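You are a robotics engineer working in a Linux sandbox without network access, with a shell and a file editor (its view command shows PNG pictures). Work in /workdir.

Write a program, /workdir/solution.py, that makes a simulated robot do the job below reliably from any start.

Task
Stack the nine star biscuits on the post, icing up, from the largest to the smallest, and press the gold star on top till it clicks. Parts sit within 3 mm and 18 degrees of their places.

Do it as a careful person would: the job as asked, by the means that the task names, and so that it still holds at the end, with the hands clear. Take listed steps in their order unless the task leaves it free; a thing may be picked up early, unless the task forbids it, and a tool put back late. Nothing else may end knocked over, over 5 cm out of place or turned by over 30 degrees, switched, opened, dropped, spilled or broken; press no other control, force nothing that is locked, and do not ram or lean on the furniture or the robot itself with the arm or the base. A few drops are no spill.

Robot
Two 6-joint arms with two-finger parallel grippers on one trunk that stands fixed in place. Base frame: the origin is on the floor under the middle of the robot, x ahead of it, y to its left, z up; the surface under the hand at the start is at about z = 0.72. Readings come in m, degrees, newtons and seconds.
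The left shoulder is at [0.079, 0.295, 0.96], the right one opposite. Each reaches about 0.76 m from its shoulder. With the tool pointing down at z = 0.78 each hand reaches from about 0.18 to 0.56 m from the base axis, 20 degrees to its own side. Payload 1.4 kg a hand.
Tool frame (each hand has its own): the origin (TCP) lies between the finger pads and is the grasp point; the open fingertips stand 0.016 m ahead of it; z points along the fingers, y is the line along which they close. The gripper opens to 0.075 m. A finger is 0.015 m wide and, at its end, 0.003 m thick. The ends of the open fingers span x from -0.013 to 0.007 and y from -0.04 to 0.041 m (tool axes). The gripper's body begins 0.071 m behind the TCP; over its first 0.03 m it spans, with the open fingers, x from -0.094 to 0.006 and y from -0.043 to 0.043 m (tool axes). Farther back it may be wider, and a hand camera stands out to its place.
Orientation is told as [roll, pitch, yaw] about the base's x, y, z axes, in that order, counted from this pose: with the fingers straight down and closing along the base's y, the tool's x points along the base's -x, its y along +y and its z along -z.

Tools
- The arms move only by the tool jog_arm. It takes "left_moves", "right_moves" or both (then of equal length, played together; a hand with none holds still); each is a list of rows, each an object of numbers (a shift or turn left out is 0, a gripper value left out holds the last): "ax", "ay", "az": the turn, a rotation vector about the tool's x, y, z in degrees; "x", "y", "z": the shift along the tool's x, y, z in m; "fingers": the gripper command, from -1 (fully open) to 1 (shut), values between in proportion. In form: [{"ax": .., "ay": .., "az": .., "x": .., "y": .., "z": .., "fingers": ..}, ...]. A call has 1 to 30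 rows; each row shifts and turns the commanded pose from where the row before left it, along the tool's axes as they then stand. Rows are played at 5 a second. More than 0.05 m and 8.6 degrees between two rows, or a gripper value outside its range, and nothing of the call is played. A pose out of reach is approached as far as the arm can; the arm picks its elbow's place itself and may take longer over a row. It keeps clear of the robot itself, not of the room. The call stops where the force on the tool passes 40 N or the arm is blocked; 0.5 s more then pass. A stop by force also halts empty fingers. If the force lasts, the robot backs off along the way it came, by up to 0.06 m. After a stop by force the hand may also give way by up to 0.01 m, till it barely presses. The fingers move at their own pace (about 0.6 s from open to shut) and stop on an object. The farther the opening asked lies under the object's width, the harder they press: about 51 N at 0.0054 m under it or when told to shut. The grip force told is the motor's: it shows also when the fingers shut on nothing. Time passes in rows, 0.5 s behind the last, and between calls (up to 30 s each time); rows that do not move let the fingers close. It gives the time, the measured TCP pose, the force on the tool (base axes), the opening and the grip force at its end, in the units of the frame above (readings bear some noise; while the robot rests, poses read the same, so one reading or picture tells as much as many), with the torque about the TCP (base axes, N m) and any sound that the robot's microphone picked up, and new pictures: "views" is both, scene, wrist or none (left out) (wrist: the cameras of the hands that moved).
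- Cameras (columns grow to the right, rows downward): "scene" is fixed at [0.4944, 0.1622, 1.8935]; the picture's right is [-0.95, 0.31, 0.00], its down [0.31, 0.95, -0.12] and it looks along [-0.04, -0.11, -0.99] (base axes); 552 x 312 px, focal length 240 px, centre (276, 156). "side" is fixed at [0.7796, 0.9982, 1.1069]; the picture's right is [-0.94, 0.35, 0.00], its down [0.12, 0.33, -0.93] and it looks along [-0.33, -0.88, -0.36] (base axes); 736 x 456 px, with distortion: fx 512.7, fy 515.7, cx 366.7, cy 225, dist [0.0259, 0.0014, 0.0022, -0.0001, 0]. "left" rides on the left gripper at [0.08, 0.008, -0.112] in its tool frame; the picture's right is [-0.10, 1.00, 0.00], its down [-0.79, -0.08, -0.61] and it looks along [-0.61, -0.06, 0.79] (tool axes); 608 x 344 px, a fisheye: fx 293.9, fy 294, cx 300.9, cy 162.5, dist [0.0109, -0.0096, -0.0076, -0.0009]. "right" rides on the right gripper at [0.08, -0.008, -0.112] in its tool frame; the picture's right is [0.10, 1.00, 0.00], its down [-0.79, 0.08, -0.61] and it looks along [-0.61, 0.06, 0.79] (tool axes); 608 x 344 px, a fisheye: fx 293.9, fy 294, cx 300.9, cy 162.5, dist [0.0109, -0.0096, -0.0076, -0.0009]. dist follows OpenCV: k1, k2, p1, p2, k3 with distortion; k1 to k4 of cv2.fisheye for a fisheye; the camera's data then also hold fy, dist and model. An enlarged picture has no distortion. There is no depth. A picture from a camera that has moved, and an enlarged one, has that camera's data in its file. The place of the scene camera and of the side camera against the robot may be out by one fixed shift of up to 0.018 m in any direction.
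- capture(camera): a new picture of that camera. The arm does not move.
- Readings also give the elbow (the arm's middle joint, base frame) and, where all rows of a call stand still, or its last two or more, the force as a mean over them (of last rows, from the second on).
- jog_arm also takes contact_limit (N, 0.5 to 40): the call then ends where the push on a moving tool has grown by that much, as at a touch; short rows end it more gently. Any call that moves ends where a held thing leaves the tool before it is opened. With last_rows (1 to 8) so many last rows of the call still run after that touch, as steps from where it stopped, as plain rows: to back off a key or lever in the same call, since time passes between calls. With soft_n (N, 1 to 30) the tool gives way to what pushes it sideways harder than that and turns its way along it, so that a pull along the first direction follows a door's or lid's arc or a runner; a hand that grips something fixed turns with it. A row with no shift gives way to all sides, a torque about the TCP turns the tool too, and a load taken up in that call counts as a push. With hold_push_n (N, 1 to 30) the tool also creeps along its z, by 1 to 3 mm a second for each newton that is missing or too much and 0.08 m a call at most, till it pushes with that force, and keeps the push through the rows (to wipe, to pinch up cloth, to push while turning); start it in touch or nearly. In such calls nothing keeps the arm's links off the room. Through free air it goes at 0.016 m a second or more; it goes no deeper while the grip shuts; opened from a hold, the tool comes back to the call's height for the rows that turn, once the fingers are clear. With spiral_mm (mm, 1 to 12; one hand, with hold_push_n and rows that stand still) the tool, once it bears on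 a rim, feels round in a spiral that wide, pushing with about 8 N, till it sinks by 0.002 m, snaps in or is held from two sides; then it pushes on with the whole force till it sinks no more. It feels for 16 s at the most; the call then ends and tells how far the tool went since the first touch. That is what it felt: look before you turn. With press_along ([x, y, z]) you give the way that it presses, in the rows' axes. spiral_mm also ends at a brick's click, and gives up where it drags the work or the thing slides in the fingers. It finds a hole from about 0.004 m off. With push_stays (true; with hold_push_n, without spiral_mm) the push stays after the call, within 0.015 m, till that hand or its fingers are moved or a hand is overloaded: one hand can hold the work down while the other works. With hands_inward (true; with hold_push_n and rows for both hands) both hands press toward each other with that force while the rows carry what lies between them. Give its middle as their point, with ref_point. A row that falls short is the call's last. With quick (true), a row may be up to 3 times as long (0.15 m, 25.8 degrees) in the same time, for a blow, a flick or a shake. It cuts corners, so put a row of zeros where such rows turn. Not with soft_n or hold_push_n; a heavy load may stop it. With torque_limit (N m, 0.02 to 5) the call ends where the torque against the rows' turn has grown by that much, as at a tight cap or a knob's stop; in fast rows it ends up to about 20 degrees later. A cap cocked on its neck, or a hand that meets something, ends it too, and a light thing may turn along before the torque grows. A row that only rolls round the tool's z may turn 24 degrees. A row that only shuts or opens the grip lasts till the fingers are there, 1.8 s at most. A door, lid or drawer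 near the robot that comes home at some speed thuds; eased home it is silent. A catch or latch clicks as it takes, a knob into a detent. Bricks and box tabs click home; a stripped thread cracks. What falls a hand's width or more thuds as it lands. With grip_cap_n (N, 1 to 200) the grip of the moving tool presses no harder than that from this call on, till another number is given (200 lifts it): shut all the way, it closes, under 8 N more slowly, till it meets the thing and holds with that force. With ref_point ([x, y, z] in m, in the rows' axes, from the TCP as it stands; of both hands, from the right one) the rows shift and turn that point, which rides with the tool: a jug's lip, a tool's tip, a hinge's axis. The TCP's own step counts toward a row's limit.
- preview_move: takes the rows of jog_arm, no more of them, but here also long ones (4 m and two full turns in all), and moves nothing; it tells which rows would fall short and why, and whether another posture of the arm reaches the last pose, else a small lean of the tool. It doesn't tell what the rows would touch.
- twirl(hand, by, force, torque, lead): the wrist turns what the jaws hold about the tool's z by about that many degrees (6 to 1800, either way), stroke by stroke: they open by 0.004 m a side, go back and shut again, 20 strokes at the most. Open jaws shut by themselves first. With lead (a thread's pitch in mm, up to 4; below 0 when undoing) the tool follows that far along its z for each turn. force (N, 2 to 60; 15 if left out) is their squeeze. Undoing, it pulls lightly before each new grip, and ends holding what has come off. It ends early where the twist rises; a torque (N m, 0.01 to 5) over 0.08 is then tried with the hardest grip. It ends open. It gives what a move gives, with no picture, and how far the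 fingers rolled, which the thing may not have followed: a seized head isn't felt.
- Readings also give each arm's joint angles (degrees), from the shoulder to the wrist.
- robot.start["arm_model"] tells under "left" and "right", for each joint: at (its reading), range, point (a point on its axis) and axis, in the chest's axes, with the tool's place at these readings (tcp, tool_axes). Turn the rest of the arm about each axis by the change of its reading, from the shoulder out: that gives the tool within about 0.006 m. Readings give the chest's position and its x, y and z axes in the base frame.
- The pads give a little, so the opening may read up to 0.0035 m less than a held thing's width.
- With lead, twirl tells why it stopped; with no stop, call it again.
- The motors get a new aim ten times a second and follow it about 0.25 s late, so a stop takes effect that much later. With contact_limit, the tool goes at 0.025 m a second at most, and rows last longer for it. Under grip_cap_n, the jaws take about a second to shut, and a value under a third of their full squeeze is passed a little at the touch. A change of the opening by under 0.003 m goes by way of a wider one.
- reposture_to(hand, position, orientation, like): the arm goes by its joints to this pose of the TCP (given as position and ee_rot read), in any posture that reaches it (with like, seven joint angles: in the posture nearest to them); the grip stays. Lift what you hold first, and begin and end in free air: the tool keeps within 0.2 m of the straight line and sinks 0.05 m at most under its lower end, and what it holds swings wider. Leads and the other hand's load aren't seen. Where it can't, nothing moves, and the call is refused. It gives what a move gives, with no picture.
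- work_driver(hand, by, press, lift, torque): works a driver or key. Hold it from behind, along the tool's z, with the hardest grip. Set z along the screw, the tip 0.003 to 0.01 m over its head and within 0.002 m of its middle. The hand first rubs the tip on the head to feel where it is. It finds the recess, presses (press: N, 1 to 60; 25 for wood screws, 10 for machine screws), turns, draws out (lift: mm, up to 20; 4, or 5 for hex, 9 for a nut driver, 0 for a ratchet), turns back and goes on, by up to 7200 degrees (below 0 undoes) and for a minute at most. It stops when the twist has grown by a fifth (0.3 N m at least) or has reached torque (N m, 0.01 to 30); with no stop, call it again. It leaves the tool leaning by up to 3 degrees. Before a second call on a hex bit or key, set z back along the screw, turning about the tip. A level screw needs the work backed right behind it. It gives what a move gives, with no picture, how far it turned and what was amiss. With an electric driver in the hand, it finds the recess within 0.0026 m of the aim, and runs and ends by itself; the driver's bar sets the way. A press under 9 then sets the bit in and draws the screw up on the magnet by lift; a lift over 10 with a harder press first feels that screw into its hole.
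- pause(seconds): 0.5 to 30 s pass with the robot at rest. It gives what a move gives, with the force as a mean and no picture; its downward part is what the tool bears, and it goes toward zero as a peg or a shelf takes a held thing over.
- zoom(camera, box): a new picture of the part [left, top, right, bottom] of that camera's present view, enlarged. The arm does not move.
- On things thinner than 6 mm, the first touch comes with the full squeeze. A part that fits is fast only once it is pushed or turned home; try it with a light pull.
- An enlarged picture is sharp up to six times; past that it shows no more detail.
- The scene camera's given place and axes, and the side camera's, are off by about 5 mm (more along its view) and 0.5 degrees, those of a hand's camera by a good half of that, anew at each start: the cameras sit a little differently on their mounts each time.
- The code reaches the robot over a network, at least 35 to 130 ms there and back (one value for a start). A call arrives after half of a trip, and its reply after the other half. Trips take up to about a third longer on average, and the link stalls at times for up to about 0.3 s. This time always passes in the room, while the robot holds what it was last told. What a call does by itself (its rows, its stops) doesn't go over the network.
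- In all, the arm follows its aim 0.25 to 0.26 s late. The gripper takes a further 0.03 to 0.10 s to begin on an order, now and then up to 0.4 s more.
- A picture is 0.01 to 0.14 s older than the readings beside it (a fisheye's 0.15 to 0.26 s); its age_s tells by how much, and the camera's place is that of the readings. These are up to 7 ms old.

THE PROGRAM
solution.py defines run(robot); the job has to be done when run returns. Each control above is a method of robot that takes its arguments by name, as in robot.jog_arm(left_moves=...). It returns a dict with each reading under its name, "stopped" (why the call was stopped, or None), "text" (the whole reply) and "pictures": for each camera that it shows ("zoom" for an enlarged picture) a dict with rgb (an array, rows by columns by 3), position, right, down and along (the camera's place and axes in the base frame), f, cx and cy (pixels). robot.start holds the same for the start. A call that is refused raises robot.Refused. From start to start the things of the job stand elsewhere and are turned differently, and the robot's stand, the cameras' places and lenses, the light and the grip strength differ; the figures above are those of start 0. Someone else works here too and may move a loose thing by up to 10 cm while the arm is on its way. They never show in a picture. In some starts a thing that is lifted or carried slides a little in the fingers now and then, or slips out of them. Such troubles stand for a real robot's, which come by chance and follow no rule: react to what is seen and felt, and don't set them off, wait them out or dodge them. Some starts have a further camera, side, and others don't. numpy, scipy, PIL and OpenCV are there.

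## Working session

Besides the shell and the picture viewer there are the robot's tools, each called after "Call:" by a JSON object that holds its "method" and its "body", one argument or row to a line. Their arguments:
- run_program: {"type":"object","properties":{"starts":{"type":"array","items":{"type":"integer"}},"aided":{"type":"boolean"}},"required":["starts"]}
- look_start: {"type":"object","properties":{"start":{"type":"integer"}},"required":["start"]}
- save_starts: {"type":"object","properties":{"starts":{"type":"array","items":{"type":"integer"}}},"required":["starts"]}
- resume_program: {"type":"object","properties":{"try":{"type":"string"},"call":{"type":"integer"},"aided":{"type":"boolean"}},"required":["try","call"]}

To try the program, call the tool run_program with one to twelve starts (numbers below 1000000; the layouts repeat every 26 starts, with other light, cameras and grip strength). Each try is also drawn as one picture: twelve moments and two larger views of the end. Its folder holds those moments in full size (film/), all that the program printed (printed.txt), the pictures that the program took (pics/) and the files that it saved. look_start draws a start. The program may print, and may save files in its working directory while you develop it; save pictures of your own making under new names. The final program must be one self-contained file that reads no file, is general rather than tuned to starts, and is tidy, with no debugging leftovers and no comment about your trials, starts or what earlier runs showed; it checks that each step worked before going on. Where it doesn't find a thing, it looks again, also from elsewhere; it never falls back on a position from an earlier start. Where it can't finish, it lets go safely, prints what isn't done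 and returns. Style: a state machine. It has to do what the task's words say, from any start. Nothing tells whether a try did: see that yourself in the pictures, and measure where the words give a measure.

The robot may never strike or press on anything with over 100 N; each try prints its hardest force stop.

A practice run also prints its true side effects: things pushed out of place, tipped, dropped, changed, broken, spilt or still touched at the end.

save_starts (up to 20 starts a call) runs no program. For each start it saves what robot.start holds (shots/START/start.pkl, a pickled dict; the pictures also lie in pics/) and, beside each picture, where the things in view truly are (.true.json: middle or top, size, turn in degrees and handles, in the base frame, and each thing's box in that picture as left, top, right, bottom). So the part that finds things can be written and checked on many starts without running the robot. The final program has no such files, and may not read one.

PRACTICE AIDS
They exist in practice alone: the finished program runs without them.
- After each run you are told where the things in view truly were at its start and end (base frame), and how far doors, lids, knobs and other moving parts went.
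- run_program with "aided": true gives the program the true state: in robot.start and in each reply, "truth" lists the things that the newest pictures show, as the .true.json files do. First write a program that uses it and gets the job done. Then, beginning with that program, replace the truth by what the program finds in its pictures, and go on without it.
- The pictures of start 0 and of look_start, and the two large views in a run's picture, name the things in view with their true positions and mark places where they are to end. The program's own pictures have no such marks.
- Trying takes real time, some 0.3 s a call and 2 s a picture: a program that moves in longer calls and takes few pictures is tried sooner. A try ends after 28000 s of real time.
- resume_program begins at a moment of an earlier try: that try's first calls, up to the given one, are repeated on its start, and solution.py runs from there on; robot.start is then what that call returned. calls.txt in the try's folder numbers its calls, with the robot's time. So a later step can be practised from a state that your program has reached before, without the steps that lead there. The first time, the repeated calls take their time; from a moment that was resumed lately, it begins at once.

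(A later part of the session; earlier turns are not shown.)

```bash
cd /workdir; cat src/a_head.py src/b_parts.py src/d_arm.py
```

```text
"""Stacks nine star biscuits on the hexagonal post and presses the gold star on top.

The overhead camera finds the parts. Every grasp and every fit is then guided by the hand's own
camera, which fits models of the parts to enlarged pictures, so that the errors of the arm's
readings drop out. `Job` is the state machine. Lengths are in metres, angles in degrees.
"""
import itertools
from collections import namedtuple

import cv2
import numpy as np
from scipy import ndimage
from scipy.spatial.transform import Rotation

UP = np.array([0.0, 0.0, 1.0])
TOOL_DOWN = np.diag([-1.0, 1.0, -1.0])


# ---------------------------------------------------------------- geometry

def spin(vector):
    """The rotation matrix of a rotation vector given in degrees."""
    return cv2.Rodrigues(np.radians(np.asarray(vector, float)))[0]


def turn_of(matrix):
    """The rotation vector of a matrix, in degrees."""
    return np.degrees(Rotation.from_matrix(matrix).as_rotvec())


def heading(azimuth):
    return np.array([np.cos(np.radians(azimuth)), np.sin(np.radians(azimuth)), 0.0])


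def azimuth_of(vector):
    return float(np.degrees(np.arctan2(vector[1], vector[0])))


def wrap(angle, period=360.0):
    return (angle + period / 2) % period - period / 2


def length(vector):
    return float(np.linalg.norm(vector))


def aligning(axis, other=UP):
    """The least rotation that brings an axis along another."""
    normal = np.cross(axis, other)
    return spin(normal / max(length(normal), 1e-12) * np.degrees(np.arctan2(length(normal), axis @ other)))


class Pose:
    """A rigid placement; `a @ b` chains two of them."""

    def __init__(self, p=(0, 0, 0), rot=np.eye(3)):
        self.p, self.rot = np.array(p, float), np.array(rot, float)

    @staticmethod
    def flat(p, yaw=0.0):
        return Pose(p, spin(UP * yaw))

    def __matmul__(self, other):
        return Pose(self.rot @ other.p + self.p, self.rot @ other.rot)

    def __call__(self, points):
        return np.asarray(points) @ self.rot.T + self.p

    def inverse(self):
        return Pose(-self.rot.T @ self.p, self.rot.T)

    def shifted(self, shift):
        return Pose(self.p + shift, self.rot)

    def toward(self, other, part):
        return Pose(self.p + part * (other.p - self.p), spin(part * turn_of(other.rot @ self.rot.T)) @ self.rot)

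    def angle_to(self, other):
        return length(turn_of(other.rot @ self.rot.T))

    @property
    def yaw(self):
        return azimuth_of((aligning(self.rot[:, 2]) @ self.rot)[:, 0])

    @property
    def tilt(self):
        return float(np.degrees(np.arccos(np.clip(self.rot[2, 2], -1, 1))))


def apart(one, other):
    """The level distance between two poses."""
    return length((one.p - other.p)[:2])


def ring(radius, z, count=24, start=0.0):
    angles = np.radians(start) + np.arange(count) * 2 * np.pi / count
    return np.c_[radius * np.cos(angles), radius * np.sin(angles), np.full(count, z)]


def lathe(profile, count=24):
    """The corners of a convex body of revolution from (radius, height) pairs."""
    return np.vstack([ring(radius, z, count) for radius, z in profile])


# ---------------------------------------------------------------- the parts

TABLE = 0.72
RIM = 0.009
COUNT = 9
THICK = 0.012
ICING_HOLE = 0.0084


def tip_radius(rank):
    """From a biscuit's middle to its tips; rank 0 is the largest."""
    return 0.0579 - 0.00414 * rank


def icing_star(rank):
    """The icing's corners. A biscuit's frame lies in the middle of the icing with x toward a tip."""
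    tips, notches = ring(0.05735 - 0.004155 * rank, 0.0, 6), ring(0.03075 - 0.002164 * rank, 0.0, 6, 30)
    return np.stack([tips, notches], axis=1).reshape(-1, 3)


def icing_edges(rank):
    """The straight edges of the icing, clear of the pearls."""
    tips, notches = icing_star(rank)[::2], icing_star(rank)[1::2]
    hole = ring(ICING_HOLE / np.cos(np.pi / 6), 0.0, 6, hole_turn(rank))
    clear = 0.15 + 0.035 * rank
    sides = [(tips[i], notches[i], clear, 0.92) for i in range(6)] + [(notches[i - 1], tips[i], 0.08, 1 - clear) for i in range(6)]
    sides += [(hole[i], hole[i - 1], 0.12, 0.88) for i in range(6)]
    return [(start + low * (end - start), start + high * (end - start)) for start, end, low, high in sides]


def hole_turn(rank):
    """The hole's corners point at tips and at notches by turns."""
    return 30.0 * (rank % 2)


def biscuit_shape(rank):
    """A biscuit's six points, each a convex piece."""
    radius = tip_radius(rank)
    notch = (0.56 * radius + 0.001) * heading(30)
    point = np.array([(0, 0), notch[:2], (radius - 0.0005, 0.0013), (radius - 0.0005, -0.0013), notch[:2] * (1, -1)])
    piece = np.vstack([np.c_[point, np.full(5, z)] for z in (0.0, -THICK)])
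    return [Pose.flat((0, 0, 0), 60 * i)(piece) for i in range(6)]


# The stand's frame lies on the table with x toward a corner of the post.
BASE_RADIUS, BASE_TOP, POST_RADIUS, POST_SHOULDER, POST_TOP = 0.056, 0.0165, 0.0069, 0.1232, 0.14
BASE_SHAPE = [lathe([(BASE_RADIUS, 0.002), (BASE_RADIUS, 0.0124), (0.0546, 0.0156), (0.0514, 0.017)], 64)]


def post_shape(foot):
    """The part of the post above a height: shaft with taper, and pin."""
    return [np.vstack([ring(POST_RADIUS, min(foot, POST_SHOULDER), 6), ring(POST_RADIUS, POST_SHOULDER, 6), ring(0.0032, 0.13, 6)]),
            lathe([(0.0032, 0.13), (0.0032, 0.138), (0.002, POST_TOP)], 16)]


def stack_top(count):
    """The height over the table of the stack with so many biscuits on it."""
    return BASE_TOP + count * THICK


def seat(rank):
    """A biscuit's place in the stand's frame."""
    return Pose.flat(UP * stack_top(rank + 1), -hole_turn(rank))


# The gold star's frame lies under its socket with x along the plate.
STAR_MIDDLE, STAR_HEIGHT, STAR_THICK, STAR_SEAT = 0.0258, 0.0456, 0.008, 0.128


def gold_star_shape():
    pieces = [lathe([(0.011, 0.0), (0.011, 0.0031), (0.0075, 0.0051)], 32), lathe([(0.0075, 0.001), (0.0075, 0.0164)])]
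    point = np.array([(0, 0), (0.0062, 0.0086), (0.0006, 0.0198), (-0.0006, 0.0198), (-0.0062, 0.0086)])
    piece = np.vstack([np.c_[point[:, 0], np.full(5, y), point[:, 1]] for y in (-STAR_THICK / 2, STAR_THICK / 2)])
    return pieces + [Pose(UP * STAR_MIDDLE, spin((0, 72 * i, 0)))(piece) for i in range(5)]


STAR_SHAPE = gold_star_shape()


# ---------------------------------------------------------------- the arms

FULL_OPENING = 0.075
FINGERTIP = np.array([0.0068, 0.0, 0.016])
FINGERTIP_SPREAD = 0.0034
PAD = np.array([0.0, 0.0, 0.006])
TRAVEL_HEIGHT = 0.935
ELBOW_STOP, ELBOW_PLANNED, ELBOW_EASY = 17.5, 22, 30
FRICTION = np.array([0.08, 0.32, 0.2, 0.22, 0.11, 0.1])     # how far each joint stays behind its command
READINESS = np.array([0.2, 0.09, 0.3, 1.5, 1.0, 1.5])       # how freely each joint is used for fine corrections


class Trouble(Exception):
    """A step did not work."""


def hand_pose(fingertips, azimuth, lean, roll=0.0):
    """The tool's pose with its fingertips at a place, leaning forward from straight down and rolled about its fingers."""
    rot = spin(UP * azimuth) @ spin((0, -lean, 0)) @ TOOL_DOWN @ spin(UP * roll)
    return Pose(fingertips - rot @ FINGERTIP, rot)


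def finger_shape(opening):
    """The two fingers as convex pieces in the tool's frame."""
    blade = np.array([(0.007, 0, 0.016), (-0.004, 0, 0.016), (0.007, 0.003, 0.016), (-0.004, 0.003, 0.016),
                      (0.007, 0, -0.045), (-0.06, 0, -0.04), (0.007, 0.022, -0.045), (-0.06, 0.022, -0.04)])
    return [(blade + (0, opening / 2, 0)) * (1, sign, 1) for sign in (1, -1)]


class Chain:
    """An arm's joints, from the robot's own model of it."""

    def __init__(self, start, side):
        model = start["arm_model"][side]
        chest = Pose(start["chest position"], np.array(start["chest axes"]).T)
        self.used = [i for i, axis in enumerate(model["axis"]) if np.any(axis)]
        self.zero = np.array(model["at"])[self.used]
        self.low, self.high = np.array(model["range"])[self.used].T
        self.points = chest(np.array(model["point"])[self.used])
        axes = np.array(model["axis"])[self.used] @ chest.rot.T
        self.axes = axes / np.linalg.norm(axes, axis=1)[:, None]
        self.tool = chest @ Pose(model["tcp"], Rotation.from_matrix(np.array(model["tool_axes"]).T).as_matrix())
        self.shoulder = self.points[0]
        upper, fore = self.points[2] - self.points[1], self.points[3] - self.points[2]
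        self.straight = self.zero[2] - np.degrees(np.arctan2(np.cross(upper, fore) @ self.axes[2], upper @ fore))

    def forward(self, joints):
        """The tool's pose, and each joint's point and axis."""
        rot, shift, points, axes = np.eye(3), np.zeros(3), [], []
        for point, axis, angle in zip(self.points, self.axes, joints - self.zero):
            points.append(rot @ point + shift)
            axes.append(rot @ axis)
            rot = rot @ spin(axis * angle)
            shift = points[-1] - rot @ point
        return Pose(shift, rot) @ self.tool, np.array(points), np.array(axes)

    def solve(self, pose, joints=None, bend=ELBOW_PLANNED):
        """The joint angles that give a pose with the elbow up and at least so far bent, or None."""
        if joints is None:
            joints = np.array([0.0, 30.0, 90.0, 20.0, 90.0, 0.0])
            swing = azimuth_of(pose.p - self.shoulder) - azimuth_of(self.points[3] - self.shoulder)
            joints[0] = self.zero[0] + wrap(swing) * self.axes[0, 2]
        low = np.maximum(self.low + 2, [-180, -180, self.straight + bend, -180, 15, -180])
        high = np.minimum(self.high - 2, [180, 180, 180, 180, 165, 180])
        for _ in range(25):
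            now, points, axes = self.forward(joints)
            error = np.r_[pose.p - now.p, 0.2 * cv2.Rodrigues(pose.rot @ now.rot.T)[0][:, 0]]
            if np.abs(error).max() < 1e-4:
                return joints
            slopes = np.vstack([np.cross(axes, now.p - points).T, 0.2 * axes.T])
            step = np.degrees(np.linalg.solve(slopes.T @ slopes + 1e-5 * np.eye(6), slopes.T @ error))
            joints, last = np.clip(joints + step * min(1.0, 30 / np.abs(step).max()), low, high), joints
            if np.abs(joints - last).max() < 0.1 * min(np.abs(step).max(), 10):
                break
        return None

    def strain(self, joints):
        """A cost that grows as joints near their ends and the elbow straightens."""
        room = np.minimum(joints - self.low, self.high - joints)
        return float((np.maximum(0, 1 - room / 20) ** 2).sum() + max(0, (self.straight + 45 - joints[2]) / 25) ** 2
                     + ((joints[4] - 90) / 60) ** 2)


class Arm:
    """One arm. `pose` is the tool's pose as read, turned by the error that its camera last showed."""

    def __init__(self, robot, side):
        self.robot, self.side = robot, side
        self.sign = 1 if side == "left" else -1
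        self.chain = Chain(robot.start, side)
        self.skew, self.floor = np.eye(3), TABLE + 0.008
        self.heard, self.parked = "", False
        self.note(robot.start)
        self.aim, self.drag = self.reading, np.zeros(6)
        self.lens = robot.start["pictures"][side]
        self.mount = self.reading.inverse() @ View(self.lens).pose

    def note(self, reply):
        def value(name):
            return np.array(reply[f"{self.side}_{name}"], float)
        self.reading = Pose(value("position"), Rotation.from_euler("xyz", value("ee_rot"), degrees=True).as_matrix() @ TOOL_DOWN)
        self.joints = value("joint angles")[self.chain.used]
        self.opening = float(value("opening"))
        self.heard += str(reply.get("heard") or "")

    @property
    def pose(self):
        return Pose(self.reading.p, self.skew @ self.reading.rot)

    def as_read(self, pose):
        return Pose(pose.p, self.skew.T @ pose.rot)

    def bearing(self, pose):
        return azimuth_of(pose.p - self.chain.shoulder)

    def distance(self, pose):
        return length((pose.p - self.chain.shoulder)[:2])

    def solve(self, pose, joints=None, bend=ELBOW_PLANNED):
        return self.chain.solve(self.as_read(pose), joints, bend)

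    def drawn_in(self, aim):
        """An aim brought so near that the elbow stays off its stop, beyond which the hand would plunge."""
        if self.distance(aim) > 0.42:
            for shift in np.arange(0.0, 0.05, 0.0015):
                nearer = aim.shifted(-shift * heading(self.bearing(aim)))
                if self.chain.solve(nearer, bend=ELBOW_STOP) is not None:
                    return nearer
        return aim

    def joints_for(self, aim):
        """The joint angles for a command, or the present ones if there are none."""
        for start in (self.joints, None):
            if (joints := self.chain.solve(aim, start, 2)) is not None:
                return joints
        return self.joints

    def play(self, rows):
        """Plays rows; tells why they stopped, if they did."""
        self.parked = False
        for first in range(0, len(rows), 30):
            reply = self.robot.jog_arm(**{f"{self.side}_moves": rows[first:first + 30]})
            self.note(reply)
            if reply["stopped"]:
                self.aim = self.reading
                return reply["stopped"]
        return None

    def follow(self, aims, rest=1):
        """Leads the commanded pose through poses that are given as they would be read, and rests for some rows."""
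        rows = []
        for aim in map(self.drawn_in, aims):
            start = self.aim
            self.drag = np.clip(self.drag + self.joints_for(aim) - self.joints_for(start), -FRICTION, FRICTION)
            count = int(max(length(aim.p - start.p) / 0.049, start.angle_to(aim) / 8.4)) + 1
            for index in range(1, count + 1):
                between = start.toward(aim, index / count)
                step = self.aim.inverse() @ between
                rows.append(dict(zip(("x", "y", "z", "ax", "ay", "az"), map(float, (*step.p, *turn_of(step.rot))))))
                self.aim = between
        stopped = self.play(rows + [{} for _ in range(rest)])
        if rest and self.joints[2] < self.chain.straight + 40:
            self.steady()
        return stopped

    def steady(self):
        """Waits till the arm has stopped swaying, as it does for a while when it is stretched."""
        for _ in range(4):
            last = self.reading.p
            self.play([{}])
            if length(self.reading.p - last) < 0.001:
                break

    def line(self, start, end, speed):
        """The rows' poses from one pose to another, swinging about the shoulder."""
        swings = [self.bearing(pose) for pose in (start, end)]
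        first, last = (Pose.flat(self.chain.shoulder, swing).inverse() @ pose for swing, pose in zip(swings, (start, end)))
        swing = wrap(swings[1] - swings[0])
        way = np.hypot(length(last.p - first.p), np.radians(swing) * max(first.p[0], last.p[0]))
        elbow = np.radians(abs(self.joints_for(end)[2] - self.joints_for(start)[2]))
        count = int(max(way / speed, 0.26 * elbow / speed, (first.angle_to(last) + abs(swing) / 2) / 40) * 5) + 1
        return [Pose.flat(self.chain.shoulder, swings[0] + swing * part) @ first.toward(last, part)
                for part in np.arange(1, count + 1) / count]

    def turned(self, turn):
        """The command that turns the joints by some angles; those that turn back have friction to overcome."""
        extra = (FRICTION * np.sign(turn) - self.drag) * np.clip(np.abs(turn) / 0.15 - 0.3, 0, 1)
        return self.chain.forward(self.joints_for(self.aim) + turn + extra)[0]

    def with_lag(self, pose):
        """The command that would bring the tool to a pose if the arm lagged as it does now."""
        lag = self.aim.rot @ self.reading.rot.T
        aim = Pose(pose.p + self.aim.p - self.reading.p, lag @ self.as_read(pose).rot)
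        joints = self.chain.solve(aim, self.joints, 2)
        return aim if joints is None else self.turned(joints - self.joints_for(self.aim))

    def nudged(self, goal, point):
        """The command that closes a small gap at a point of the tool, mostly by the wrist, whose friction matters least."""
        now, points, axes = self.chain.forward(self.joints)
        slopes = np.vstack([np.radians(np.cross(axes, now(point) - points).T) / 0.0005, axes.T])
        error = np.r_[(goal(point) - self.pose(point)) / 0.0005, turn_of(goal.rot @ self.pose.rot.T)]
        return self.turned(np.linalg.solve(slopes.T @ slopes + np.diag(READINESS ** -2.0), slopes.T @ error))

    def slide(self, goal, speed=0.1, rest=1):
        """Goes straight to a pose near by; tells why it stopped, if it did."""
        return self.follow(self.line(self.aim, self.with_lag(goal), speed), rest)

    def raised(self, pose):
        """A pose lifted to the travelling height, and drawn in or pushed out as far as the reach demands."""
        outward = heading(self.bearing(pose))
        for shift in (0.0, -0.02, -0.04, 0.02, -0.06, 0.04, -0.09):
            high = pose.shifted(UP * max(0.0, TRAVEL_HEIGHT - pose.p[2]) + shift * outward)
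            if self.solve(high, bend=ELBOW_EASY) is not None:
                return high
        return pose.shifted(UP * max(0.0, TRAVEL_HEIGHT - pose.p[2]))

    def travel(self, goal, speed=0.22):
        """Goes to a pose above everything on the table, or straight if it is close."""
        if self.solve(goal) is None:
            raise Trouble(f"the {self.side} arm cannot reach there")
        close = length((goal.p - self.pose.p)[:2]) < 0.04 and self.pose.angle_to(goal) < 20
        sag = UP * np.clip(self.aim.p[2] - self.reading.p[2], 0.003, 0.012)
        aims = [self.aim]
        for corner in [goal] if close else [self.raised(self.pose), self.raised(goal), goal]:
            corner = self.as_read(corner).shifted(sag)
            if length(corner.p - aims[-1].p) > 0.002 or corner.angle_to(aims[-1]) > 1:
                aims += self.line(aims[-1], corner, speed / 2 if close else speed)
        stopped = self.follow(aims[1:], 2)
        if stopped or length(self.pose.p - goal.p) > 0.04:
            self.aim = self.reading
            raise Trouble(f"the {self.side} arm did not get there: {stopped}")

    def reach(self, goal, speed, within, tries, point=FINGERTIP):
        """Slides to a pose and closes the gap that friction leaves at a point, without bearing on anything hard; gives the gap."""
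        stopped, start = self.slide(goal, speed), self.aim.p
        for attempt in range(tries):
            aim = self.nudged(goal, point)
            there = length(goal(point) - self.pose(point)) < within * (1 + attempt / 5) and self.pose.angle_to(goal) < 2.0
            if stopped or there or length(aim.p - start) > 0.025:
                break
            stopped = self.follow([aim])
        return length(goal(point) - self.pose(point))

    def relax(self):
        """Stops bearing on anything."""
        self.follow([self.reading], 2)

    def set_opening(self, *steps):
        """Moves the fingers through some openings and waits till they rest."""
        rows = [{"fingers": float(np.clip(1 - 2 * opening / FULL_OPENING, -1, 1))} for opening in steps] + [{}]
        for _ in range(3):
            last = self.opening
            self.play(rows)
            if abs(self.opening - steps[-1]) < 0.0008 or abs(self.opening - last) < 0.0005:
                break
            rows = [{}]

    def park(self):
        """Goes out of the other arm's way and out of the overhead camera's view of the table."""
        if not self.parked:
            self.travel(hand_pose(np.array([0.10, 0.55 * self.sign, 0.97]), 80 * self.sign, 20))
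            self.parked = True

    def look(self, point, radius):
        """An enlarged picture of a ball round a point, from the hand's camera."""
        camera = self.pose @ self.mount
        wide = View(self.lens, camera)
        half = np.clip(wide.f * np.arctan(radius / length(point - camera.p)), 45, wide.size.min() / 2)
        box = wide.box(wide.project(point)[0], half)
        return View(self.robot.zoom(camera=self.side, box=box)["pictures"]["zoom"], camera)

    def fingers_in(self, view):
        return hulls_of(view, self.pose, finger_shape(self.opening))

    def level_by(self, seen, height=0.0):
        """Takes a thing that stands level at a height over the table as the measure of the readings; gives its pose anew."""
        in_tool = self.pose.inverse() @ seen
        self.skew = aligning(seen.rot[:, 2]) @ self.skew
        self.floor = (self.pose @ in_tool).p[2] - height
        return self.pose @ in_tool

    def calibrate(self):
        """Finds where the camera truly sits on the hand, from the fingertips in its picture."""
        view = self.look(self.pose(FINGERTIP), 0.06)
        light = view.colours.light
        rays = []
        for sign in (1, -1):
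            expected = view.project(self.pose(FINGERTIP + (0, sign * (self.opening + FINGERTIP_SPREAD) / 2, 0)))[0]
            left, top = np.maximum(np.round(expected - 50).astype(int), 0)
            patch = light[top:top + 130, left:left + 100]
            dark, bright = np.percentile(patch[-25:], 5), np.median(patch[:15])
            finger = [blob for blob in blobs(patch < (dark + bright) / 2, 200) if blob[:, 1].max() > len(patch) - 1]
            if len(finger) != 1 or finger[0][:, 1].min() < 2 or bright < 1.8 * dark:
                return False
            highest = finger[0][:, 1].min()
            tip = finger[0][finger[0][:, 1] < highest + 3, 0].mean() + left, highest + top - 0.5
            rays.append(view.rays(tip)[0] @ self.pose.rot)
        rays = [ray / ray[2] for ray in rays]
        depth = (self.opening + FINGERTIP_SPREAD) / (rays[0][1] - rays[1][1])
        place = FINGERTIP - depth * (rays[0] + rays[1]) / 2
        if length(place - self.mount.p) > 0.015:
            return False
        self.mount = Pose(place, self.mount.rot)
        return True
```

```bash
cd /workdir; cat src/c_vision.py src/e_see.py
```

```text
# ---------------------------------------------------------------- pictures

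class View:
    """A picture with its camera; `pose` has the axes right, down and along."""

    def __init__(self, picture, pose=None):
        self.rgb = picture["rgb"]
        self.pose = pose or Pose(picture["position"], Rotation.from_matrix(
            np.column_stack([picture[axis] for axis in ("right", "down", "along")])).as_matrix())
        self.f, self.centre = picture["f"], np.array([picture["cx"], picture["cy"]])
        self.fisheye = picture["dist"] if picture.get("model") == "fisheye" else None
        self.size = np.array(self.rgb.shape[1::-1])
        self._colours = None

    def project(self, points):
        local = (np.atleast_2d(points) - self.pose.p) @ self.pose.rot
        if self.fisheye is None:
            return local[:, :2] / np.maximum(local[:, 2:], 1e-3) * self.f + self.centre
        off = np.maximum(np.hypot(local[:, 0], local[:, 1]), 1e-9)
        angle = np.arctan2(off, local[:, 2])
        bent = angle * np.polyval([*self.fisheye[::-1], 1.0], np.minimum(angle, 1.2) ** 2)
        return local[:, :2] * (bent / off)[:, None] * self.f + self.centre

    def rays(self, pixels):
        """Directions through pixels of a picture without distortion."""
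        pixels = np.atleast_2d(pixels)
        return np.c_[(pixels - self.centre) / self.f, np.ones(len(pixels))] @ self.pose.rot.T

    def on_level(self, pixels, z):
        rays = self.rays(pixels)
        return self.pose.p + rays * ((z - self.pose.p[2]) / np.minimum(rays[:, 2:], -1e-3))

    def box(self, middle, halves):
        """The box within the picture that is nearest to the one asked for."""
        halves = np.minimum(halves, self.size / 2).astype(int)
        middle = np.clip(np.round(middle), halves, self.size - halves).astype(int)
        return np.r_[middle - halves, middle + halves].tolist()

    def contains(self, pixels, margin=0):
        return np.all((pixels >= margin) & (pixels <= self.size - margin), axis=-1)

    @property
    def colours(self):
        if self._colours is None:
            self._colours = Colours(self.rgb)
        return self._colours


class Colours:
    """Maps of a picture that are above zero where a material shows, whatever the light's tint."""

    def __init__(self, rgb):
        self.smooth = cv2.GaussianBlur(rgb.astype(np.float32), (0, 0), 0.8)
        logs = np.log(self.smooth + 8)
        red, blue = logs[..., 0] - logs[..., 1], logs[..., 2] - logs[..., 1]
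        self.light = self.smooth.mean(axis=2)
        grey = (np.abs(red - 0.05) < 0.2) & (np.abs(blue + 0.05) < 0.22) & (self.light > 50)
        if grey.mean() > 0.03:
            red, blue = red - np.median(red[grey]), blue - np.median(blue[grey])
        self.red_ratio, self.blue_ratio = red, blue
        self.green = -0.22 - red
        self.red = np.minimum(red + blue - 0.1, red - 0.12)
        self.baked = np.minimum(np.minimum(red - blue - 0.3, 0.25 * red - blue - 0.2), np.minimum(2 * red, -2 * blue - 0.2))
        self.gold = np.minimum(red - blue - 0.35, 3 * red)
        self.tinted = -0.2 - blue


def sample(image, pixels):
    """Bilinear values of an image at an array (rows, columns, 2) of pixel places."""
    pixels = (pixels - 0.5).astype(np.float32)
    return cv2.remap(image, pixels[..., 0], pixels[..., 1], cv2.INTER_LINEAR, borderMode=cv2.BORDER_REPLICATE)


def blobs(mask, least):
    """The pixel places of each connected patch of at least so many pixels."""
    labels, _ = ndimage.label(mask)
    for number, box in enumerate(ndimage.find_objects(labels), 1):
        rows, columns = np.nonzero(labels[box] == number)
        if len(rows) >= least:
            yield np.c_[columns + box[1].start, rows + box[0].start] + 0.5


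# ---------------------------------------------------------------- fitting models to pictures

def hulls_of(view, pose, pieces):
    """Each convex piece's outline in the picture: its corners and their pixels."""
    outlines = []
    for corners in pieces:
        pixels = view.project(pose(corners))
        order = cv2.convexHull(pixels.astype(np.float32), returnPoints=False)[:, 0]
        outlines.append((corners[order], pixels[order]))
    return outlines


def normals_of(steps):
    return np.c_[steps[:, 1], -steps[:, 0]] / np.maximum(np.hypot(steps[:, 0], steps[:, 1]), 1e-9)[:, None]


def covered(pixels, hulls, margin):
    """Which pixels lie in one of the convex outlines, each grown by a margin."""
    inside = np.zeros(len(pixels), bool)
    for _, corners in hulls:
        normals = normals_of(np.roll(corners, -1, axis=0) - corners)
        inside |= (pixels @ normals.T - (corners * normals).sum(axis=1)).max(axis=1) < margin
    return inside


def silhouette(pieces, count=400):
    """The outline of a body made of convex pieces, as `fit` takes it."""
    def outline(view, pose):
        hulls = hulls_of(view, pose, pieces)
        steps = [np.roll(pixels, -1, axis=0) - pixels for _, pixels in hulls]
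        pitch = max(2.0, sum(np.hypot(*step.T).sum() for step in steps) / count / 1.5)
        points, normals = [], []
        for index, ((corners, _), step) in enumerate(zip(hulls, steps)):
            run = np.r_[0, np.cumsum(np.hypot(*step.T))]
            places = np.arange(pitch / 2, run[-1], pitch)
            edge = np.searchsorted(run, places) - 1
            part = ((places - run[edge]) / (run[edge + 1] - run[edge]))[:, None]
            on_edge = corners[edge] * (1 - part) + np.roll(corners, -1, axis=0)[edge] * part
            normal = normals_of(step[edge])
            free = ~covered(view.project(pose(on_edge)) + 2 * normal, hulls[:index] + hulls[index + 1:], 0.5)
            points.append(on_edge[free])
            normals.append(normal[free])
        return np.vstack(points), np.vstack(normals)
    return outline


def flat_outline(edges, per_edge=20):
    """The outline of straight edges (start, end) of a face that lies to their left, seen from above."""
    part = np.linspace(0, 1, per_edge)[None, :, None]
    starts, ends = np.array(edges)[:, :1], np.array(edges)[:, 1:]
    points = (starts * (1 - part) + ends * part).reshape(-1, 3)
    ahead = points + np.repeat(ends[:, 0] - starts[:, 0], per_edge, axis=0) * 0.01

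    def outline(view, pose):
        return points, normals_of(view.project(pose(points)) - view.project(pose(ahead)))
    return outline


def edge_offsets(field, pixels, normals, reach):
    """How far out along each normal the nearest fall of the field through zero lies (nan: none)."""
    places = np.arange(-reach - 4, reach + 4.1, 0.5)
    values = sample(field, pixels[:, None] + places[None, :, None] * normals[:, None])
    falls = (values[:, :-1] > 0) & (values[:, 1:] <= 0) & (np.abs(places[:-1]) <= reach)
    nearest = np.where(falls, np.abs(places[:-1] + 0.25), np.inf).argmin(axis=1)
    rows = np.arange(len(pixels))
    high, low = values[rows, nearest], values[rows, nearest + 1]
    offsets = places[nearest] + 0.5 * high / np.maximum(high - low, 1e-6)
    return np.where(falls[rows, nearest], offsets, np.nan)


def sharpened(view, pixels, normals, offsets):
    """Moves the offsets to where the colour is half way between the two sides."""
    places = np.arange(-2.5, 2.6, 0.5)
    known = np.nan_to_num(offsets)
    colours = sample(view.colours.smooth, pixels[:, None] + (known[:, None] + places)[..., None] * normals[:, None])
    change = colours[:, -1] - colours[:, 0]
    slope = np.maximum((np.diff(colours, axis=1) * change[:, None]).sum(axis=2), 0) ** 2
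    return offsets + slope @ (places[:-1] + 0.25) / np.maximum(slope.sum(axis=1), 1e-9)


class Fit:
    """A fitted pose; for each part, the count of outline points that met an edge and their share of those in view."""

    def __init__(self, pose, points=(0,), shares=(0.0,)):
        self.pose, self.points, self.shares = pose, points, shares

    def holds(self, share, points):
        return self.shares[0] >= share and self.points[0] >= points


def fit(view, parts, guess, sway, reaches, hidden=(), prior=None):
    """Fits a model's outlines to the edges in a picture.

    parts: (outline, field, slack); an outline may show wider or narrower by about slack pixels.
    sway: how far the pose may lie from the prior (the guess if none is given): three lengths,
    then three angles. reaches: how many pixels to search in each round. hidden: convex outlines
    of what stands in front.
    """
    pose, prior, widening = guess, prior or guess, np.zeros(len(parts))
    stiffness = 1 / np.r_[sway[:3], np.radians(sway[3:]), [slack for *_, slack in parts]] ** 2
    for reach in reaches:
        points, normals, targets, owners = [], [], [], []
        for index, (outline, field, _) in enumerate(parts):
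            corners, normal = outline(view, pose)
            pixels = view.project(pose(corners)) + widening[index] * normal
            seen = view.contains(pixels, 4) & ~covered(pixels, hidden, 4)
            if seen.any():
                corners, normal, pixels = corners[seen], normal[seen], pixels[seen]
                offsets = sharpened(view, pixels, normal, edge_offsets(field, pixels, normal, reach))
                points.append(corners)
                normals.append(normal)
                targets.append((pixels * normal).sum(axis=1) + offsets)
                owners.append(np.eye(len(parts))[np.full(len(corners), index)])
        if sum(np.isfinite(target).sum() for target in targets) < 12:
            return Fit(pose)
        in_view = np.vstack(owners).sum(axis=0)
        found = np.isfinite(np.concatenate(targets))
        points, normals, targets, owners = (np.concatenate(rows)[found] for rows in (points, normals, targets, owners))
        for width in np.maximum(0.5, reach * np.array([0.6, 0.35, 0.2, 0.12])):
            placed = pose(points)
            pixels = view.project(placed)
            errors = targets - owners @ widening - (pixels * normals).sum(axis=1)
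            slopes = np.column_stack([((view.project(placed + 1e-5 * axis) - pixels) * normals).sum(axis=1) / 1e-5
                                      for axis in np.eye(3)])
            slopes = np.c_[slopes, np.cross(placed - pose.p, slopes), owners]
            weights = 1 / (1 + (errors / width) ** 2) ** 2 / max(width, 1.0) ** 2
            strayed = np.r_[pose.p - prior.p, np.radians(turn_of(pose.rot @ prior.rot.T)), widening]
            step = np.linalg.solve(slopes.T @ (slopes * weights[:, None]) + np.diag(stiffness),
                                   slopes.T @ (errors * weights) - stiffness * strayed)
            pose, widening = Pose(pose.p + step[:3], spin(np.degrees(step[3:6])) @ pose.rot), widening + step[6:]
    met = owners[np.abs(errors) < 1.2].sum(axis=0)
    return Fit(pose, met, met / np.maximum(in_view, 1))


def scan(view, field, polygon, guess, reach, turns, hidden=()):
    """Slides and turns a level polygon about a guess; gives the pose where it covers the field best."""
    pitch = 0.001
    half = int(np.linalg.norm(polygon, axis=1).max() / pitch) + 5
    span = int(reach / pitch)
    x, y = np.meshgrid(*[np.arange(-half - span, half + span + 1) * pitch] * 2)
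    pixels = view.project(guess.p + np.c_[x.ravel(), y.ravel(), np.zeros(x.size)])
    known = (view.contains(pixels) & ~covered(pixels, hidden, 0)).reshape(x.shape)
    level = (np.sign(sample(field, pixels.reshape(*x.shape, 2))) * known).astype(np.float32)
    trials = []
    for turn in turns:
        inside = np.zeros((2 * half + 1,) * 2, np.float32)
        corners = Pose.flat((0, 0, 0), guess.yaw + turn)(polygon)[:, :2] / pitch + half
        cv2.fillPoly(inside, [np.round(corners * 16).astype(np.int32)], 1.0, shift=4)
        pattern = 2 * inside - cv2.dilate(inside, cv2.getStructuringElement(cv2.MORPH_ELLIPSE, (9, 9)))
        _, score, _, place = cv2.minMaxLoc(cv2.matchTemplate(level, pattern, cv2.TM_CCORR))
        trials.append((score, turn, place))
    _, turn, place = max(trials)
    return Pose.flat(guess.p + np.r_[np.array(place) - span, 0] * pitch, guess.yaw + turn)


def sweep(view, field, pieces, guess, reach):
    """Slides a body across the line of sight, at a few distances; gives the pose where it covers the field best."""
    shrink = 4
    span = int(view.f * reach / length(guess.p - view.pose.p) / shrink)
    level = cv2.resize(np.sign(field), None, fx=1 / shrink, fy=1 / shrink, interpolation=cv2.INTER_AREA)
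    trials = []
    for scale in (0.8, 0.9, 1.0, 1.12, 1.25):
        pose = Pose(view.pose.p + scale * (guess.p - view.pose.p), guess.rot)
        inside = np.zeros_like(level)
        for _, corners in hulls_of(view, pose, pieces):
            cv2.fillConvexPoly(inside, np.round(corners / shrink).astype(np.int32), 1.0)
        pattern = 2 * inside - cv2.dilate(inside, np.ones((9, 9)))
        _, score, _, place = cv2.minMaxLoc(cv2.matchTemplate(np.pad(level, span), pattern, cv2.TM_CCORR))
        ray = view.rays(view.project(pose.p) + shrink * (np.array(place) - span))[0]
        trials.append((score / (np.abs(pattern).sum() + 1), Pose(view.pose.p + ray * length(pose.p - view.pose.p) / length(ray), guess.rot)))
    return max(trials, key=lambda trial: trial[0])[1]



# ---------------------------------------------------------------- finding the parts

COARSE, FINE = (24, 16, 10, 6, 4, 3), (10, 6, 4, 3)
LOOSE = (0.02, 0.02, 0.02, 6, 6, 10)
SIXTHS = range(-30, 30, 6)
RISES = (0.0, 0.012, -0.012, 0.024, 0.034, -0.024)
WORK_AREA = np.array([(0.15, -0.67), (0.88, 0.67)])


def icing_part(view, rank, place=Pose()):
    return flat_outline([(place(start), place(end)) for start, end in icing_edges(rank)]), view.colours.green, 0.3


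def best_of(fits):
    return max(fits, key=lambda result: result.shares[0] * min(result.points[0], 150))


def find_biscuit(view, rank, guess, reach, hidden):
    """The pose of the biscuit of a rank, icing up, within a reach of a guess; None if it isn't there."""
    parts = [icing_part(view, rank)]
    found = fit(view, parts, guess, LOOSE, COARSE, hidden)
    for rise in RISES:
        if not found.holds(0.88, 150):
            start = scan(view, view.colours.green, icing_star(rank), guess.shifted(UP * rise), reach, SIXTHS, hidden)
            found = best_of([found, fit(view, parts, start, LOOSE, COARSE, hidden)])
    near = length(found.pose.p - guess.p) < 1.5 * reach + 0.015
    return found.pose if near and found.holds(0.7, 100) else None


def find_held_biscuit(view, rank, guess, hidden):
    """The pose of a biscuit that hangs on the fingertips, where it may have swung; its icing shows nearly edge-on."""
    parts, found = [icing_part(view, rank)], Fit(guess)
    for swing in (0, -10, 10, -20, 20):
        if not found.holds(0.62, 110):
            start = Pose(guess.p, spin(swing * view.pose.rot[:, 0]) @ guess.rot)
            found = best_of([found, fit(view, parts, start, (0.0005, 0.0005, 0.0005, 8, 8, 8), COARSE, hidden)])
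    return found.pose if found.holds(0.48, 100) else None


def rank_of(view, rank, pose, hidden):
    """A rank, or its neighbour if that suits a biscuit clearly better: all holes are of one size and turned by turns."""
    def share(other):
        start = Pose(view.pose.p + (pose.p - view.pose.p) * tip_radius(other) / tip_radius(rank), pose.rot)
        return fit(view, [icing_part(view, other)], start, LOOSE, FINE, hidden).shares[0] + 0.08 * (other == rank)
    return max(range(max(rank - 1, 0), min(rank + 2, COUNT)), key=share)


def fit_stand(view, count, guess, reach, hidden):
    """Fits the top of so many biscuits, whose hole gives the yaw, and the post unless they cover it."""
    top = Pose(UP * stack_top(count)) if count == 0 else seat(count - 1)
    post = (silhouette(post_shape(top.p[2]), 200), view.colours.baked, 2.0)
    if count == 0:
        main, polygon, turns = (silhouette(BASE_SHAPE), view.colours.red, 0.3), ring(BASE_RADIUS, 0.0, 48), [0]
    else:
        main, polygon, turns = icing_part(view, count - 1, top), icing_star(count - 1), SIXTHS

    def fit_from(start):
        sway = (*LOOSE[:5], 10 if count else 0.01)
        rough = fit(view, [main], start, sway, COARSE, hidden)
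        return fit(view, [main] + [post] * (count < COUNT), rough.pose, sway, (16, *FINE), hidden, start)

    found = fit_from(guess)
    for rise in RISES:
        if not found.holds(0.8, 150):
            start = scan(view, main[1], polygon, (guess @ top).shifted(UP * rise), reach, turns, hidden)
            found = best_of([found, fit_from(start @ top.inverse())])
    return found if found.holds(0.6, 100) and (count == COUNT or found.shares[1] > 0.25) else None


def find_stand(view, count, guess, reach, hidden):
    found = fit_stand(view, count, guess, reach, hidden)
    return found and found.pose


def find_pin(view, count, stand, hidden):
    """Corrects a good guess of the stand from the top of the post, which tells little of its distance."""
    top = Pose(UP * POST_TOP)
    pieces = [top.inverse()(piece) for piece in post_shape(max(stack_top(count) + 0.003, 0.09))]
    parts = [(silhouette(pieces, 300), view.colours.baked, 2.0)]
    guess = stand @ top
    shifts = [(aside, 0.0) for aside in (0.0, -0.006, 0.006, -0.012, 0.012)] + [(0.0, 0.004), (0.0, -0.004)]
    starts = [guess.shifted(view.pose.rot[:, :2] @ shift) for shift in shifts]
    fits = [fit(view, parts, start, (0.001, 0.001, 0.001, 0.5, 0.5, 10), COARSE, hidden) for start in starts]
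    found = max(fits, key=lambda result: result.points[0] * result.shares[0])
    return found.pose @ top.inverse() if found.holds(0.55, 50) else None


def post_aside(view, count, stand, hidden):
    """How far the post's shaft shows to the side of where it is expected, as a shift; None if it doesn't show."""
    parts = [(silhouette(post_shape(max(stack_top(count) + 0.003, 0.07)), 300), view.colours.baked, 2.0)]
    side = np.cross(UP, heading(azimuth_of(stand.p - view.pose.p)))
    fits = [fit(view, parts, stand.shifted(aside * side), (0.001, 0.001, 0.001, 0.05, 0.05, 10), COARSE, hidden)
            for aside in (0.0, -0.004, 0.004)]
    found = max(fits, key=lambda result: result.points[0])
    return side * (side @ (found.pose(UP * POST_TOP) - stand(UP * POST_TOP))) if found.holds(0.4, 20) else None


def post_yaw(view, stand, hidden):
    """The bare post's yaw, from its six-sided foot on the base."""
    foot = [np.vstack([ring(POST_RADIUS, BASE_TOP + z, 6) for z in (0.0, POST_SHOULDER - BASE_TOP)])]
    parts = [(silhouette(foot, 1500), view.colours.baked, 0.3)]
    fits = [fit(view, parts, stand @ Pose.flat((0, 0, 0), turn), (0.001, 0.001, 0.001, 0.2, 0.2, 15), COARSE, hidden)
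            for turn in range(0, 60, 15)]
    found = max(fits, key=lambda result: result.points[0])
    return found.pose.yaw if found.holds(0.5, 40) else None


def find_star(view, guess, reach, hidden, turns=(0,), turn_sway=20):
    """The gold star's pose within a reach of a guess, turned by about one of the given angles."""
    gold = view.colours.gold
    guesses = [Pose(guess.p, spin(UP * turn) @ guess.rot) for turn in turns]
    starts = guesses + [sweep(view, gold, STAR_SHAPE, guess, reach) for guess in guesses if reach]
    found = best_of(fit(view, [(silhouette(STAR_SHAPE), gold, 0.4)], start, (0.02, 0.02, 0.02, 3, 3, turn_sway), COARSE, hidden)
                    for start in starts)
    return found.pose if found.holds(0.45, 60) else None


class Patch:
    """A patch of a picture taken as lying level at a height: its pose as a six-pointed star, its area,
    how golden it is and the rank, as a fraction, of the biscuit whose icing is this large."""

    def __init__(self, view, pixels, z):
        points = view.on_level(pixels, z)
        depths = (points - view.pose.p) @ view.pose.rot[:, 2]
        areas = depths ** 3 / (view.f ** 2 * abs(view.pose.p[2] - z))
        middle, self.area = np.average(points, axis=0, weights=areas), areas.sum()
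        self.glow = float(np.percentile(view.colours.gold[tuple(pixels.astype(int).T[::-1])], 80))
        around = (points - middle)[:, :2] @ [1, 1j]
        sixfold = np.sum(areas * around ** 6 / (np.abs(around) ** 3 + 1e-12))
        self.pose = Pose.flat(middle, np.degrees(np.angle(sixfold)) / 6)
        self.rank = (0.05735 - np.sqrt((self.area + 0.0004) / 1.61)) / 0.004155


def work_area_in(view):
    columns, rows = np.meshgrid(*(np.arange(size) + 0.5 for size in view.size))
    places = view.on_level(np.c_[columns.ravel(), rows.ravel()], TABLE + THICK)[:, :2]
    return np.all((places > WORK_AREA[0]) & (places < WORK_AREA[1]), axis=1).reshape(rows.shape)


def base_in(view, near=None):
    """Where the stand's red base shows, if it does: bare, or else between the biscuits' points near a known place."""
    red = ndimage.binary_opening(work_area_in(view) & (view.colours.red > 0) & (view.colours.red_ratio > 0.5))
    patches = [view.on_level(pixels, TABLE + BASE_TOP)[:, :2] for pixels in blobs(red, 12)]
    if near is not None:
        patches = [points for points in patches if length(points.mean(axis=0) - near.p[:2]) < 0.17]
    largest = max(patches, key=len, default=None)
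    if largest is None:
        return None
    together = np.vstack([points for points in patches if length(points.mean(axis=0) - largest.mean(axis=0)) < 0.11])
    middle, radius = cv2.minEnclosingCircle(together.astype(np.float32))
    return Pose((*middle, TABLE)) if 0.6 < radius / BASE_RADIUS < 1.4 else None


def spots_in(view):
    """The patches of a small picture that may be biscuits or the gold star, the strongest in colour first."""
    spots = [(-view.colours.tinted[tuple(pixels.astype(int).T[::-1])].max(), index, Patch(view, pixels, TABLE + THICK))
             for index, pixels in enumerate(blobs(work_area_in(view) & (view.colours.tinted > 0), 5))]
    return [patch for *_, patch in sorted(spots) if patch.area < 0.03]


def parts_in(view):
    """What lies wholly in a sharp picture: biscuits' icing, and gold or baked things without icing."""
    inside = work_area_in(view)
    green, red, gold = (inside & (field > 0) for field in (view.colours.green, view.colours.red, view.colours.gold))
    icings = [Patch(view, pixels, TABLE + THICK + 0.002) for pixels in blobs(green, 60) if view.contains(pixels, 2).all()]
    bare = [Patch(view, pixels, TABLE + THICK + 0.006) for pixels in blobs(ndimage.binary_closing(gold | green | red), 40)
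            if view.contains(pixels, 2).all() and (green | red)[tuple(pixels.astype(int).T[::-1])].mean() < 0.1]
    return [patch for patch in icings if -1.5 < patch.rank < COUNT + 1], bare
```

```bash
cd /workdir; cat src/f_table.py; cat /tmp/q3.py; cat /tmp/p1.py
```

```text
# ---------------------------------------------------------------- what lies on the table

def hand_spheres():
    """The hand behind its fingertips as balls (x, y, z, radius) in the tool's frame."""
    fingers = [(0, 0, 0.0, 0.008), (-0.006, 0, -0.016, 0.013), (-0.014, 0, -0.035, 0.021), (-0.04, 0, -0.04, 0.018)]
    body = [(x, y, z, 0.022) for x in (-0.016, -0.044, -0.072) for y in (-0.026, 0, 0.026) for z in (-0.072, -0.1, -0.13)]
    camera = [(0.08, y, -0.114, 0.012) for y in (-0.008, 0.008)] + [(x, 0, -0.116, 0.012) for x in (0.02, 0.04, 0.06)]
    return np.array(fingers + body + camera)


HAND, FINGER_BALLS = hand_spheres(), 4
TRUNK_FRONT, TRUNK_SIDE, TRUNK_TOP = 0.175, 0.45, 0.885


class Table:
    """What is known of the things on the table, in the terms of the arms' readings."""

    def __init__(self):
        self.stand, self.count = None, 0
        self.biscuits, self.bare = [], []
        self.fresh = False      # no part has been gone for since the lists were made
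        self.shunned = []       # ways that did not work for the part that is due

    def survey(self, robot, parts=True):
        """Finds the stand and lists the parts anew: the overhead camera's whole picture shows where to enlarge it."""
        wide = View(robot.capture(camera="scene")["pictures"]["scene"])

        def enlarged(pose):
            box = wide.box(wide.project(pose.p)[0], wide.size / 10)
            return View(robot.zoom(camera="scene", box=box)["pictures"]["zoom"], wide.pose)

        self.take_stand(enlarged(self.stand) if self.count else wide)
        if parts:
            self.biscuits, self.bare, self.fresh = [], [], True
            for spot in spots_in(wide)[:16]:
                known = any(apart(spot.pose, patch.pose) < 0.025 for patch in self.biscuits + self.bare)
                if not known and not self.on_stand(spot):
                    self.take_parts(enlarged(spot.pose))

    def take_stand(self, view):
        base = base_in(view, self.stand if self.count else None)
        if base and (self.stand is None or apart(base, self.stand) > 0.03):
            self.stand = Pose(base.p, (self.stand or base).rot)

    def take_parts(self, view):
        """Adds the loose parts in a picture; of two patches at one place the larger, which is less hidden, counts."""
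        for listed, patches in zip((self.biscuits, self.bare), parts_in(view)):
            patches, listed[:] = sorted(listed + patches, key=lambda patch: -patch.area), []
            for patch in patches:
                if not self.on_stand(patch) and all(apart(patch.pose, other.pose) > 0.03 for other in listed):
                    listed.append(patch)

    def take_missing(self, view):
        """Adds what is missing from a slanting picture, in which sizes are too rough to tell ranks."""
        if self.stand is None:
            self.take_stand(view)
        known = [patch.pose for patch in self.biscuits] + [self.stand] * bool(self.count)
        icings, bare = ([patch for patch in patches if all(apart(patch.pose, pose) > 0.06 for pose in known)]
                        for patches in parts_in(view))
        if self.count == COUNT:
            self.bare += bare
        elif icings and self.next_part() is None:
            self.biscuits.append(min(icings, key=lambda patch: abs(patch.rank - self.count)))
            self.biscuits[-1].rank = self.count

    def on_stand(self, patch):
        return self.stand is not None and apart(patch.pose, self.stand) < (BASE_RADIUS + 0.004 if self.count else 0.03)

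    def next_part(self):
        """The largest biscuit, if all are in sight or its size is the one that is due; at last the gold star."""
        if self.count == COUNT:
            return self.star()
        nearest = min(self.biscuits, key=lambda patch: abs(patch.rank - self.count), default=None)
        if len(self.biscuits) == COUNT - self.count:
            return min(self.biscuits, key=lambda patch: patch.rank)
        return nearest if nearest and abs(nearest.rank - self.count) < 0.55 else None

    def star(self):
        likely = [patch for patch in self.bare if 0.00015 < patch.area < 0.0013 and patch.glow > 0.35]
        return max(likely, key=lambda patch: patch.glow, default=None)

    def clearance(self, arm, pose, joints, floor, but):
        """The least gap between an arm and the trunk, the sheets' rims or the things on the table, but for one of them."""
        things = [(self.stand.p, BASE_RADIUS, BASE_TOP), (self.stand.p, POST_RADIUS, POST_TOP)]
        things += [(self.stand.p, tip_radius(rank), stack_top(rank + 1)) for rank in range(self.count)]
        things += [(patch.pose.p, tip_radius(patch.rank), THICK + 0.004) for patch in self.biscuits if patch is not but]
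        things += [(patch.pose.p, 0.025, STAR_HEIGHT + 0.004) for patch in [self.star()] if patch and patch is not but]
        links = arm.chain.forward(joints)[1][2:]
        along = np.vstack([np.linspace(start, end, 6) for start, end in zip(links, links[1:])])
        middles, radii = np.vstack([pose(HAND[:, :3]), along]), np.r_[HAND[:, 3], np.full(len(along), 0.04)]
        gaps = [np.maximum(np.hypot(*(middles - place)[:, :2].T) - radius, middles[:, 2] - floor - top) - radii
                for place, radius, top in things]
        gaps.append(np.max([middles[:, 0] - TRUNK_FRONT, np.abs(middles[:, 1]) - TRUNK_SIDE, middles[:, 2] - TRUNK_TOP], axis=0) - radii)
        return min(np.min(gaps), (middles[:, 2] - floor - RIM - radii)[FINGER_BALLS:].min())

    def cost(self, arm, poses, floor, but=None):
        """How ill an arm goes through some poses, with the table at a height; infinite if it can't."""
        total, joints = 0.0, None
        for pose in poses:
            joints = arm.solve(pose, joints)
            gap = -1 if joints is None else self.clearance(arm, pose, joints, floor, but)
            if gap < 0.003:
                return np.inf
            total += arm.chain.strain(joints) + 3 * max(0.0, 1 - gap / 0.02) ** 2
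        azimuth = azimuth_of(poses[0].rot[:, 2])
        return total / len(poses) + sum(way.arm is arm and abs(wrap(way.azimuth - azimuth)) < 15 for way in self.shunned)
import glob,re,sys,numpy as np
for d in sorted(sum([glob.glob(f'/workdir/runs/{p}_*') for p in sys.argv[1:]],[])):
    st='';out=[];big=[];tr=[]
    for l in open(d+'/log.txt'):
        m=re.match(r'\d+s (\w+) k=(\d)',l)
        if m: st,k=m[1],int(m[2])
        if re.match(r'\w+: ',l): tr.append(l.strip()[:50])
        m=re.search(r'\[(\d+)\] (\w+) \[([\d., ]+)\] (\d+) \[(.*)\] \[(.*)\]',l)
        if m:
            p=np.linalg.norm([float(x) for x in m[5].split()]);a=np.linalg.norm([float(x) for x in m[6].split()])
            if m[2]=='star' and st in('carry','crown') and (p>2.5 or a>4): out.append(f'{st[:2]}{p:.0f}/{a:.0f}')
            if m[2]=='held' and (p>2 or a>12): big.append(f'k{k}{st[:2]}{p:.0f}/{a:.0f}')
            if m[2] in('biscuit','stand','star') and p>22: big.append(f'k{k} {m[2]} moved {p:.0f}')
    print(d[-11:],out,big,tr[:4])
import pickle,numpy as np,sys
np.set_printoptions(precision=1,suppress=True,linewidth=200)
M,st=pickle.load(open(f'/workdir/runs/{sys.argv[1]}/moves.pkl','rb'))
t0,t1=float(sys.argv[2]),float(sys.argv[3])
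for side,t,ap,ar,rp,rr,j,F,rest,n in M:
    if t0<=t<=t1: print(side,t,'read',rp*1000,'lag',(ap-rp)*1000,'F',F,'j',j,n)
```

```bash
cd /workdir; grep -h -B4 "trouble" runs/051_*/log.txt | cut -c1-170 | head -90
```

```text
67s pick k=3 right az=-12 lean=52 r0 s0 open=0.0 calls=47
   [7] biscuit [0.96] 344 [ 4.7 -1.9 -0.1] [ 0.3  0.3 -0.2]
   [8] biscuit [0.93] 334 [ 5.7 -1.9 -0.6] [ 0.   0.1 -0.1]
   settle 5 1.3 [1.2 0.1 0.3] 3.4
   trouble the fingertips missed the hole of biscuit 4
--
144s pick k=3 right az=-23 lean=52 r0 s0 open=0.0 calls=111
   [14] biscuit [0.95] 343 [ 4.2  1.  -0.4] [ 0.4  0.8 -0.1]
   [15] biscuit [0.92] 333 [ 6.  -0.8 -0.3] [-0.  -0.  -0.1]
   settle 5 1.1 [ 0.4 -0.6 -0.8] 5.0
   trouble the fingertips missed the hole of biscuit 4
--
336s pick k=3 right az=-14 lean=52 r0 s0 open=0.0 calls=257
   [33] biscuit [0.97] 349 [ 5.3 -1.4  0.1] [0.  0.1 0. ]
   [34] biscuit [0.94] 340 [ 5.5 -2.1  0. ] [ 0.  -0.1 -0. ]
   settle 5 5.3 [-1.8  0.6 -5. ] 5.3
   trouble the fingertips missed the hole of biscuit 4
--
   [42] biscuit [0.96] 347 [2.9 2.3 0.3] [-0.   0.1  0.7]
447s pick k=3 right az=-12 lean=52 r0 s0 open=2.0 calls=351
   [43] biscuit [0.97] 349 [ 4.9 -1.1  0. ] [-0.  0.  0.]
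   [44] biscuit [0.53] 186 None
   trouble biscuit 4 is not where it was seen
--
   [9] biscuit [0.97] 350 [ 2.4 -0.7 -3.9] [0.  0.  0.2]
97s pick k=3 right az=-13 lean=52 r0 s0 open=0.0 calls=71
   [10] biscuit [0.95] 343 [4.5 0.6 0.2] [0.3 0.3 0.1]
   [11] biscuit [0.58] 167 None
   trouble biscuit 4 is not where it was seen
--
56s pick k=6 left az=13 lean=52 r0 s0 open=0.0 calls=44
   [7] biscuit [0.99] 357 [0.4 3.  0.2] [-0.  -0.1  0.2]
   [8] biscuit [0.97] 350 [-0.2  0.  -0.1] [ 0. -0.  0.]
   settle 3 0.9 [-0.  -0.5  0.8] 0.5
   trouble the fingertips missed the hole of biscuit 7
--
179s pick k=6 left az=6 lean=52 r0 s0 open=0.0 calls=149
   [23] biscuit [0.99] 356 [-1.3  3.3 -0.3] [0.  0.2 0.2]
   [24] biscuit [0.97] 349 [ 0.3 -0.1 -0. ] [ 0.  -0.1 -0.1]
   settle 0 0.4 [-0.1 -0.  -0.4] 0.5
   trouble the fingertips missed the hole of biscuit 7
--
483s pick k=6 left az=-12 lean=48 r0 s0 open=0.0 calls=391
   [64] biscuit [0.99] 358 [-0.5  0.5  0.5] [-0.   0.1 -0. ]
   [65] biscuit [0.98] 353 [-0.1  0.3  0.1] [ 0.  -0.2 -0. ]
   settle 2 1.0 [ 0.4 -0.   0.9] 0.2
   trouble the fingertips missed the hole of biscuit 7
--
599s pick k=6 left az=6 lean=52 r0 s0 open=0.0 calls=487
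   [80] biscuit [0.99] 358 [-0.2  1.4 -0. ] [0.  0.1 0.1]
   [81] biscuit [0.97] 350 [ 0.1 -0.7  0.2] [-0.1 -0.1 -0.1]
   settle 2 1.0 [0.5 0.1 0.9] 0.5
   trouble the fingertips missed the hole of biscuit 7
--
   [27] biscuit [0.96] 344 [ 3.  -1.3 -1.3] [ 0.1 -0.7  0.2]
256s pick k=3 right az=6 lean=52 r0 s0 open=0.0 calls=192
   [28] biscuit [0.96] 345 [ 6.5 -0.4 -0.1] [-0.  -0.   0.1]
   [29] biscuit [0.45] 161 None
   trouble biscuit 4 is not where it was seen
```

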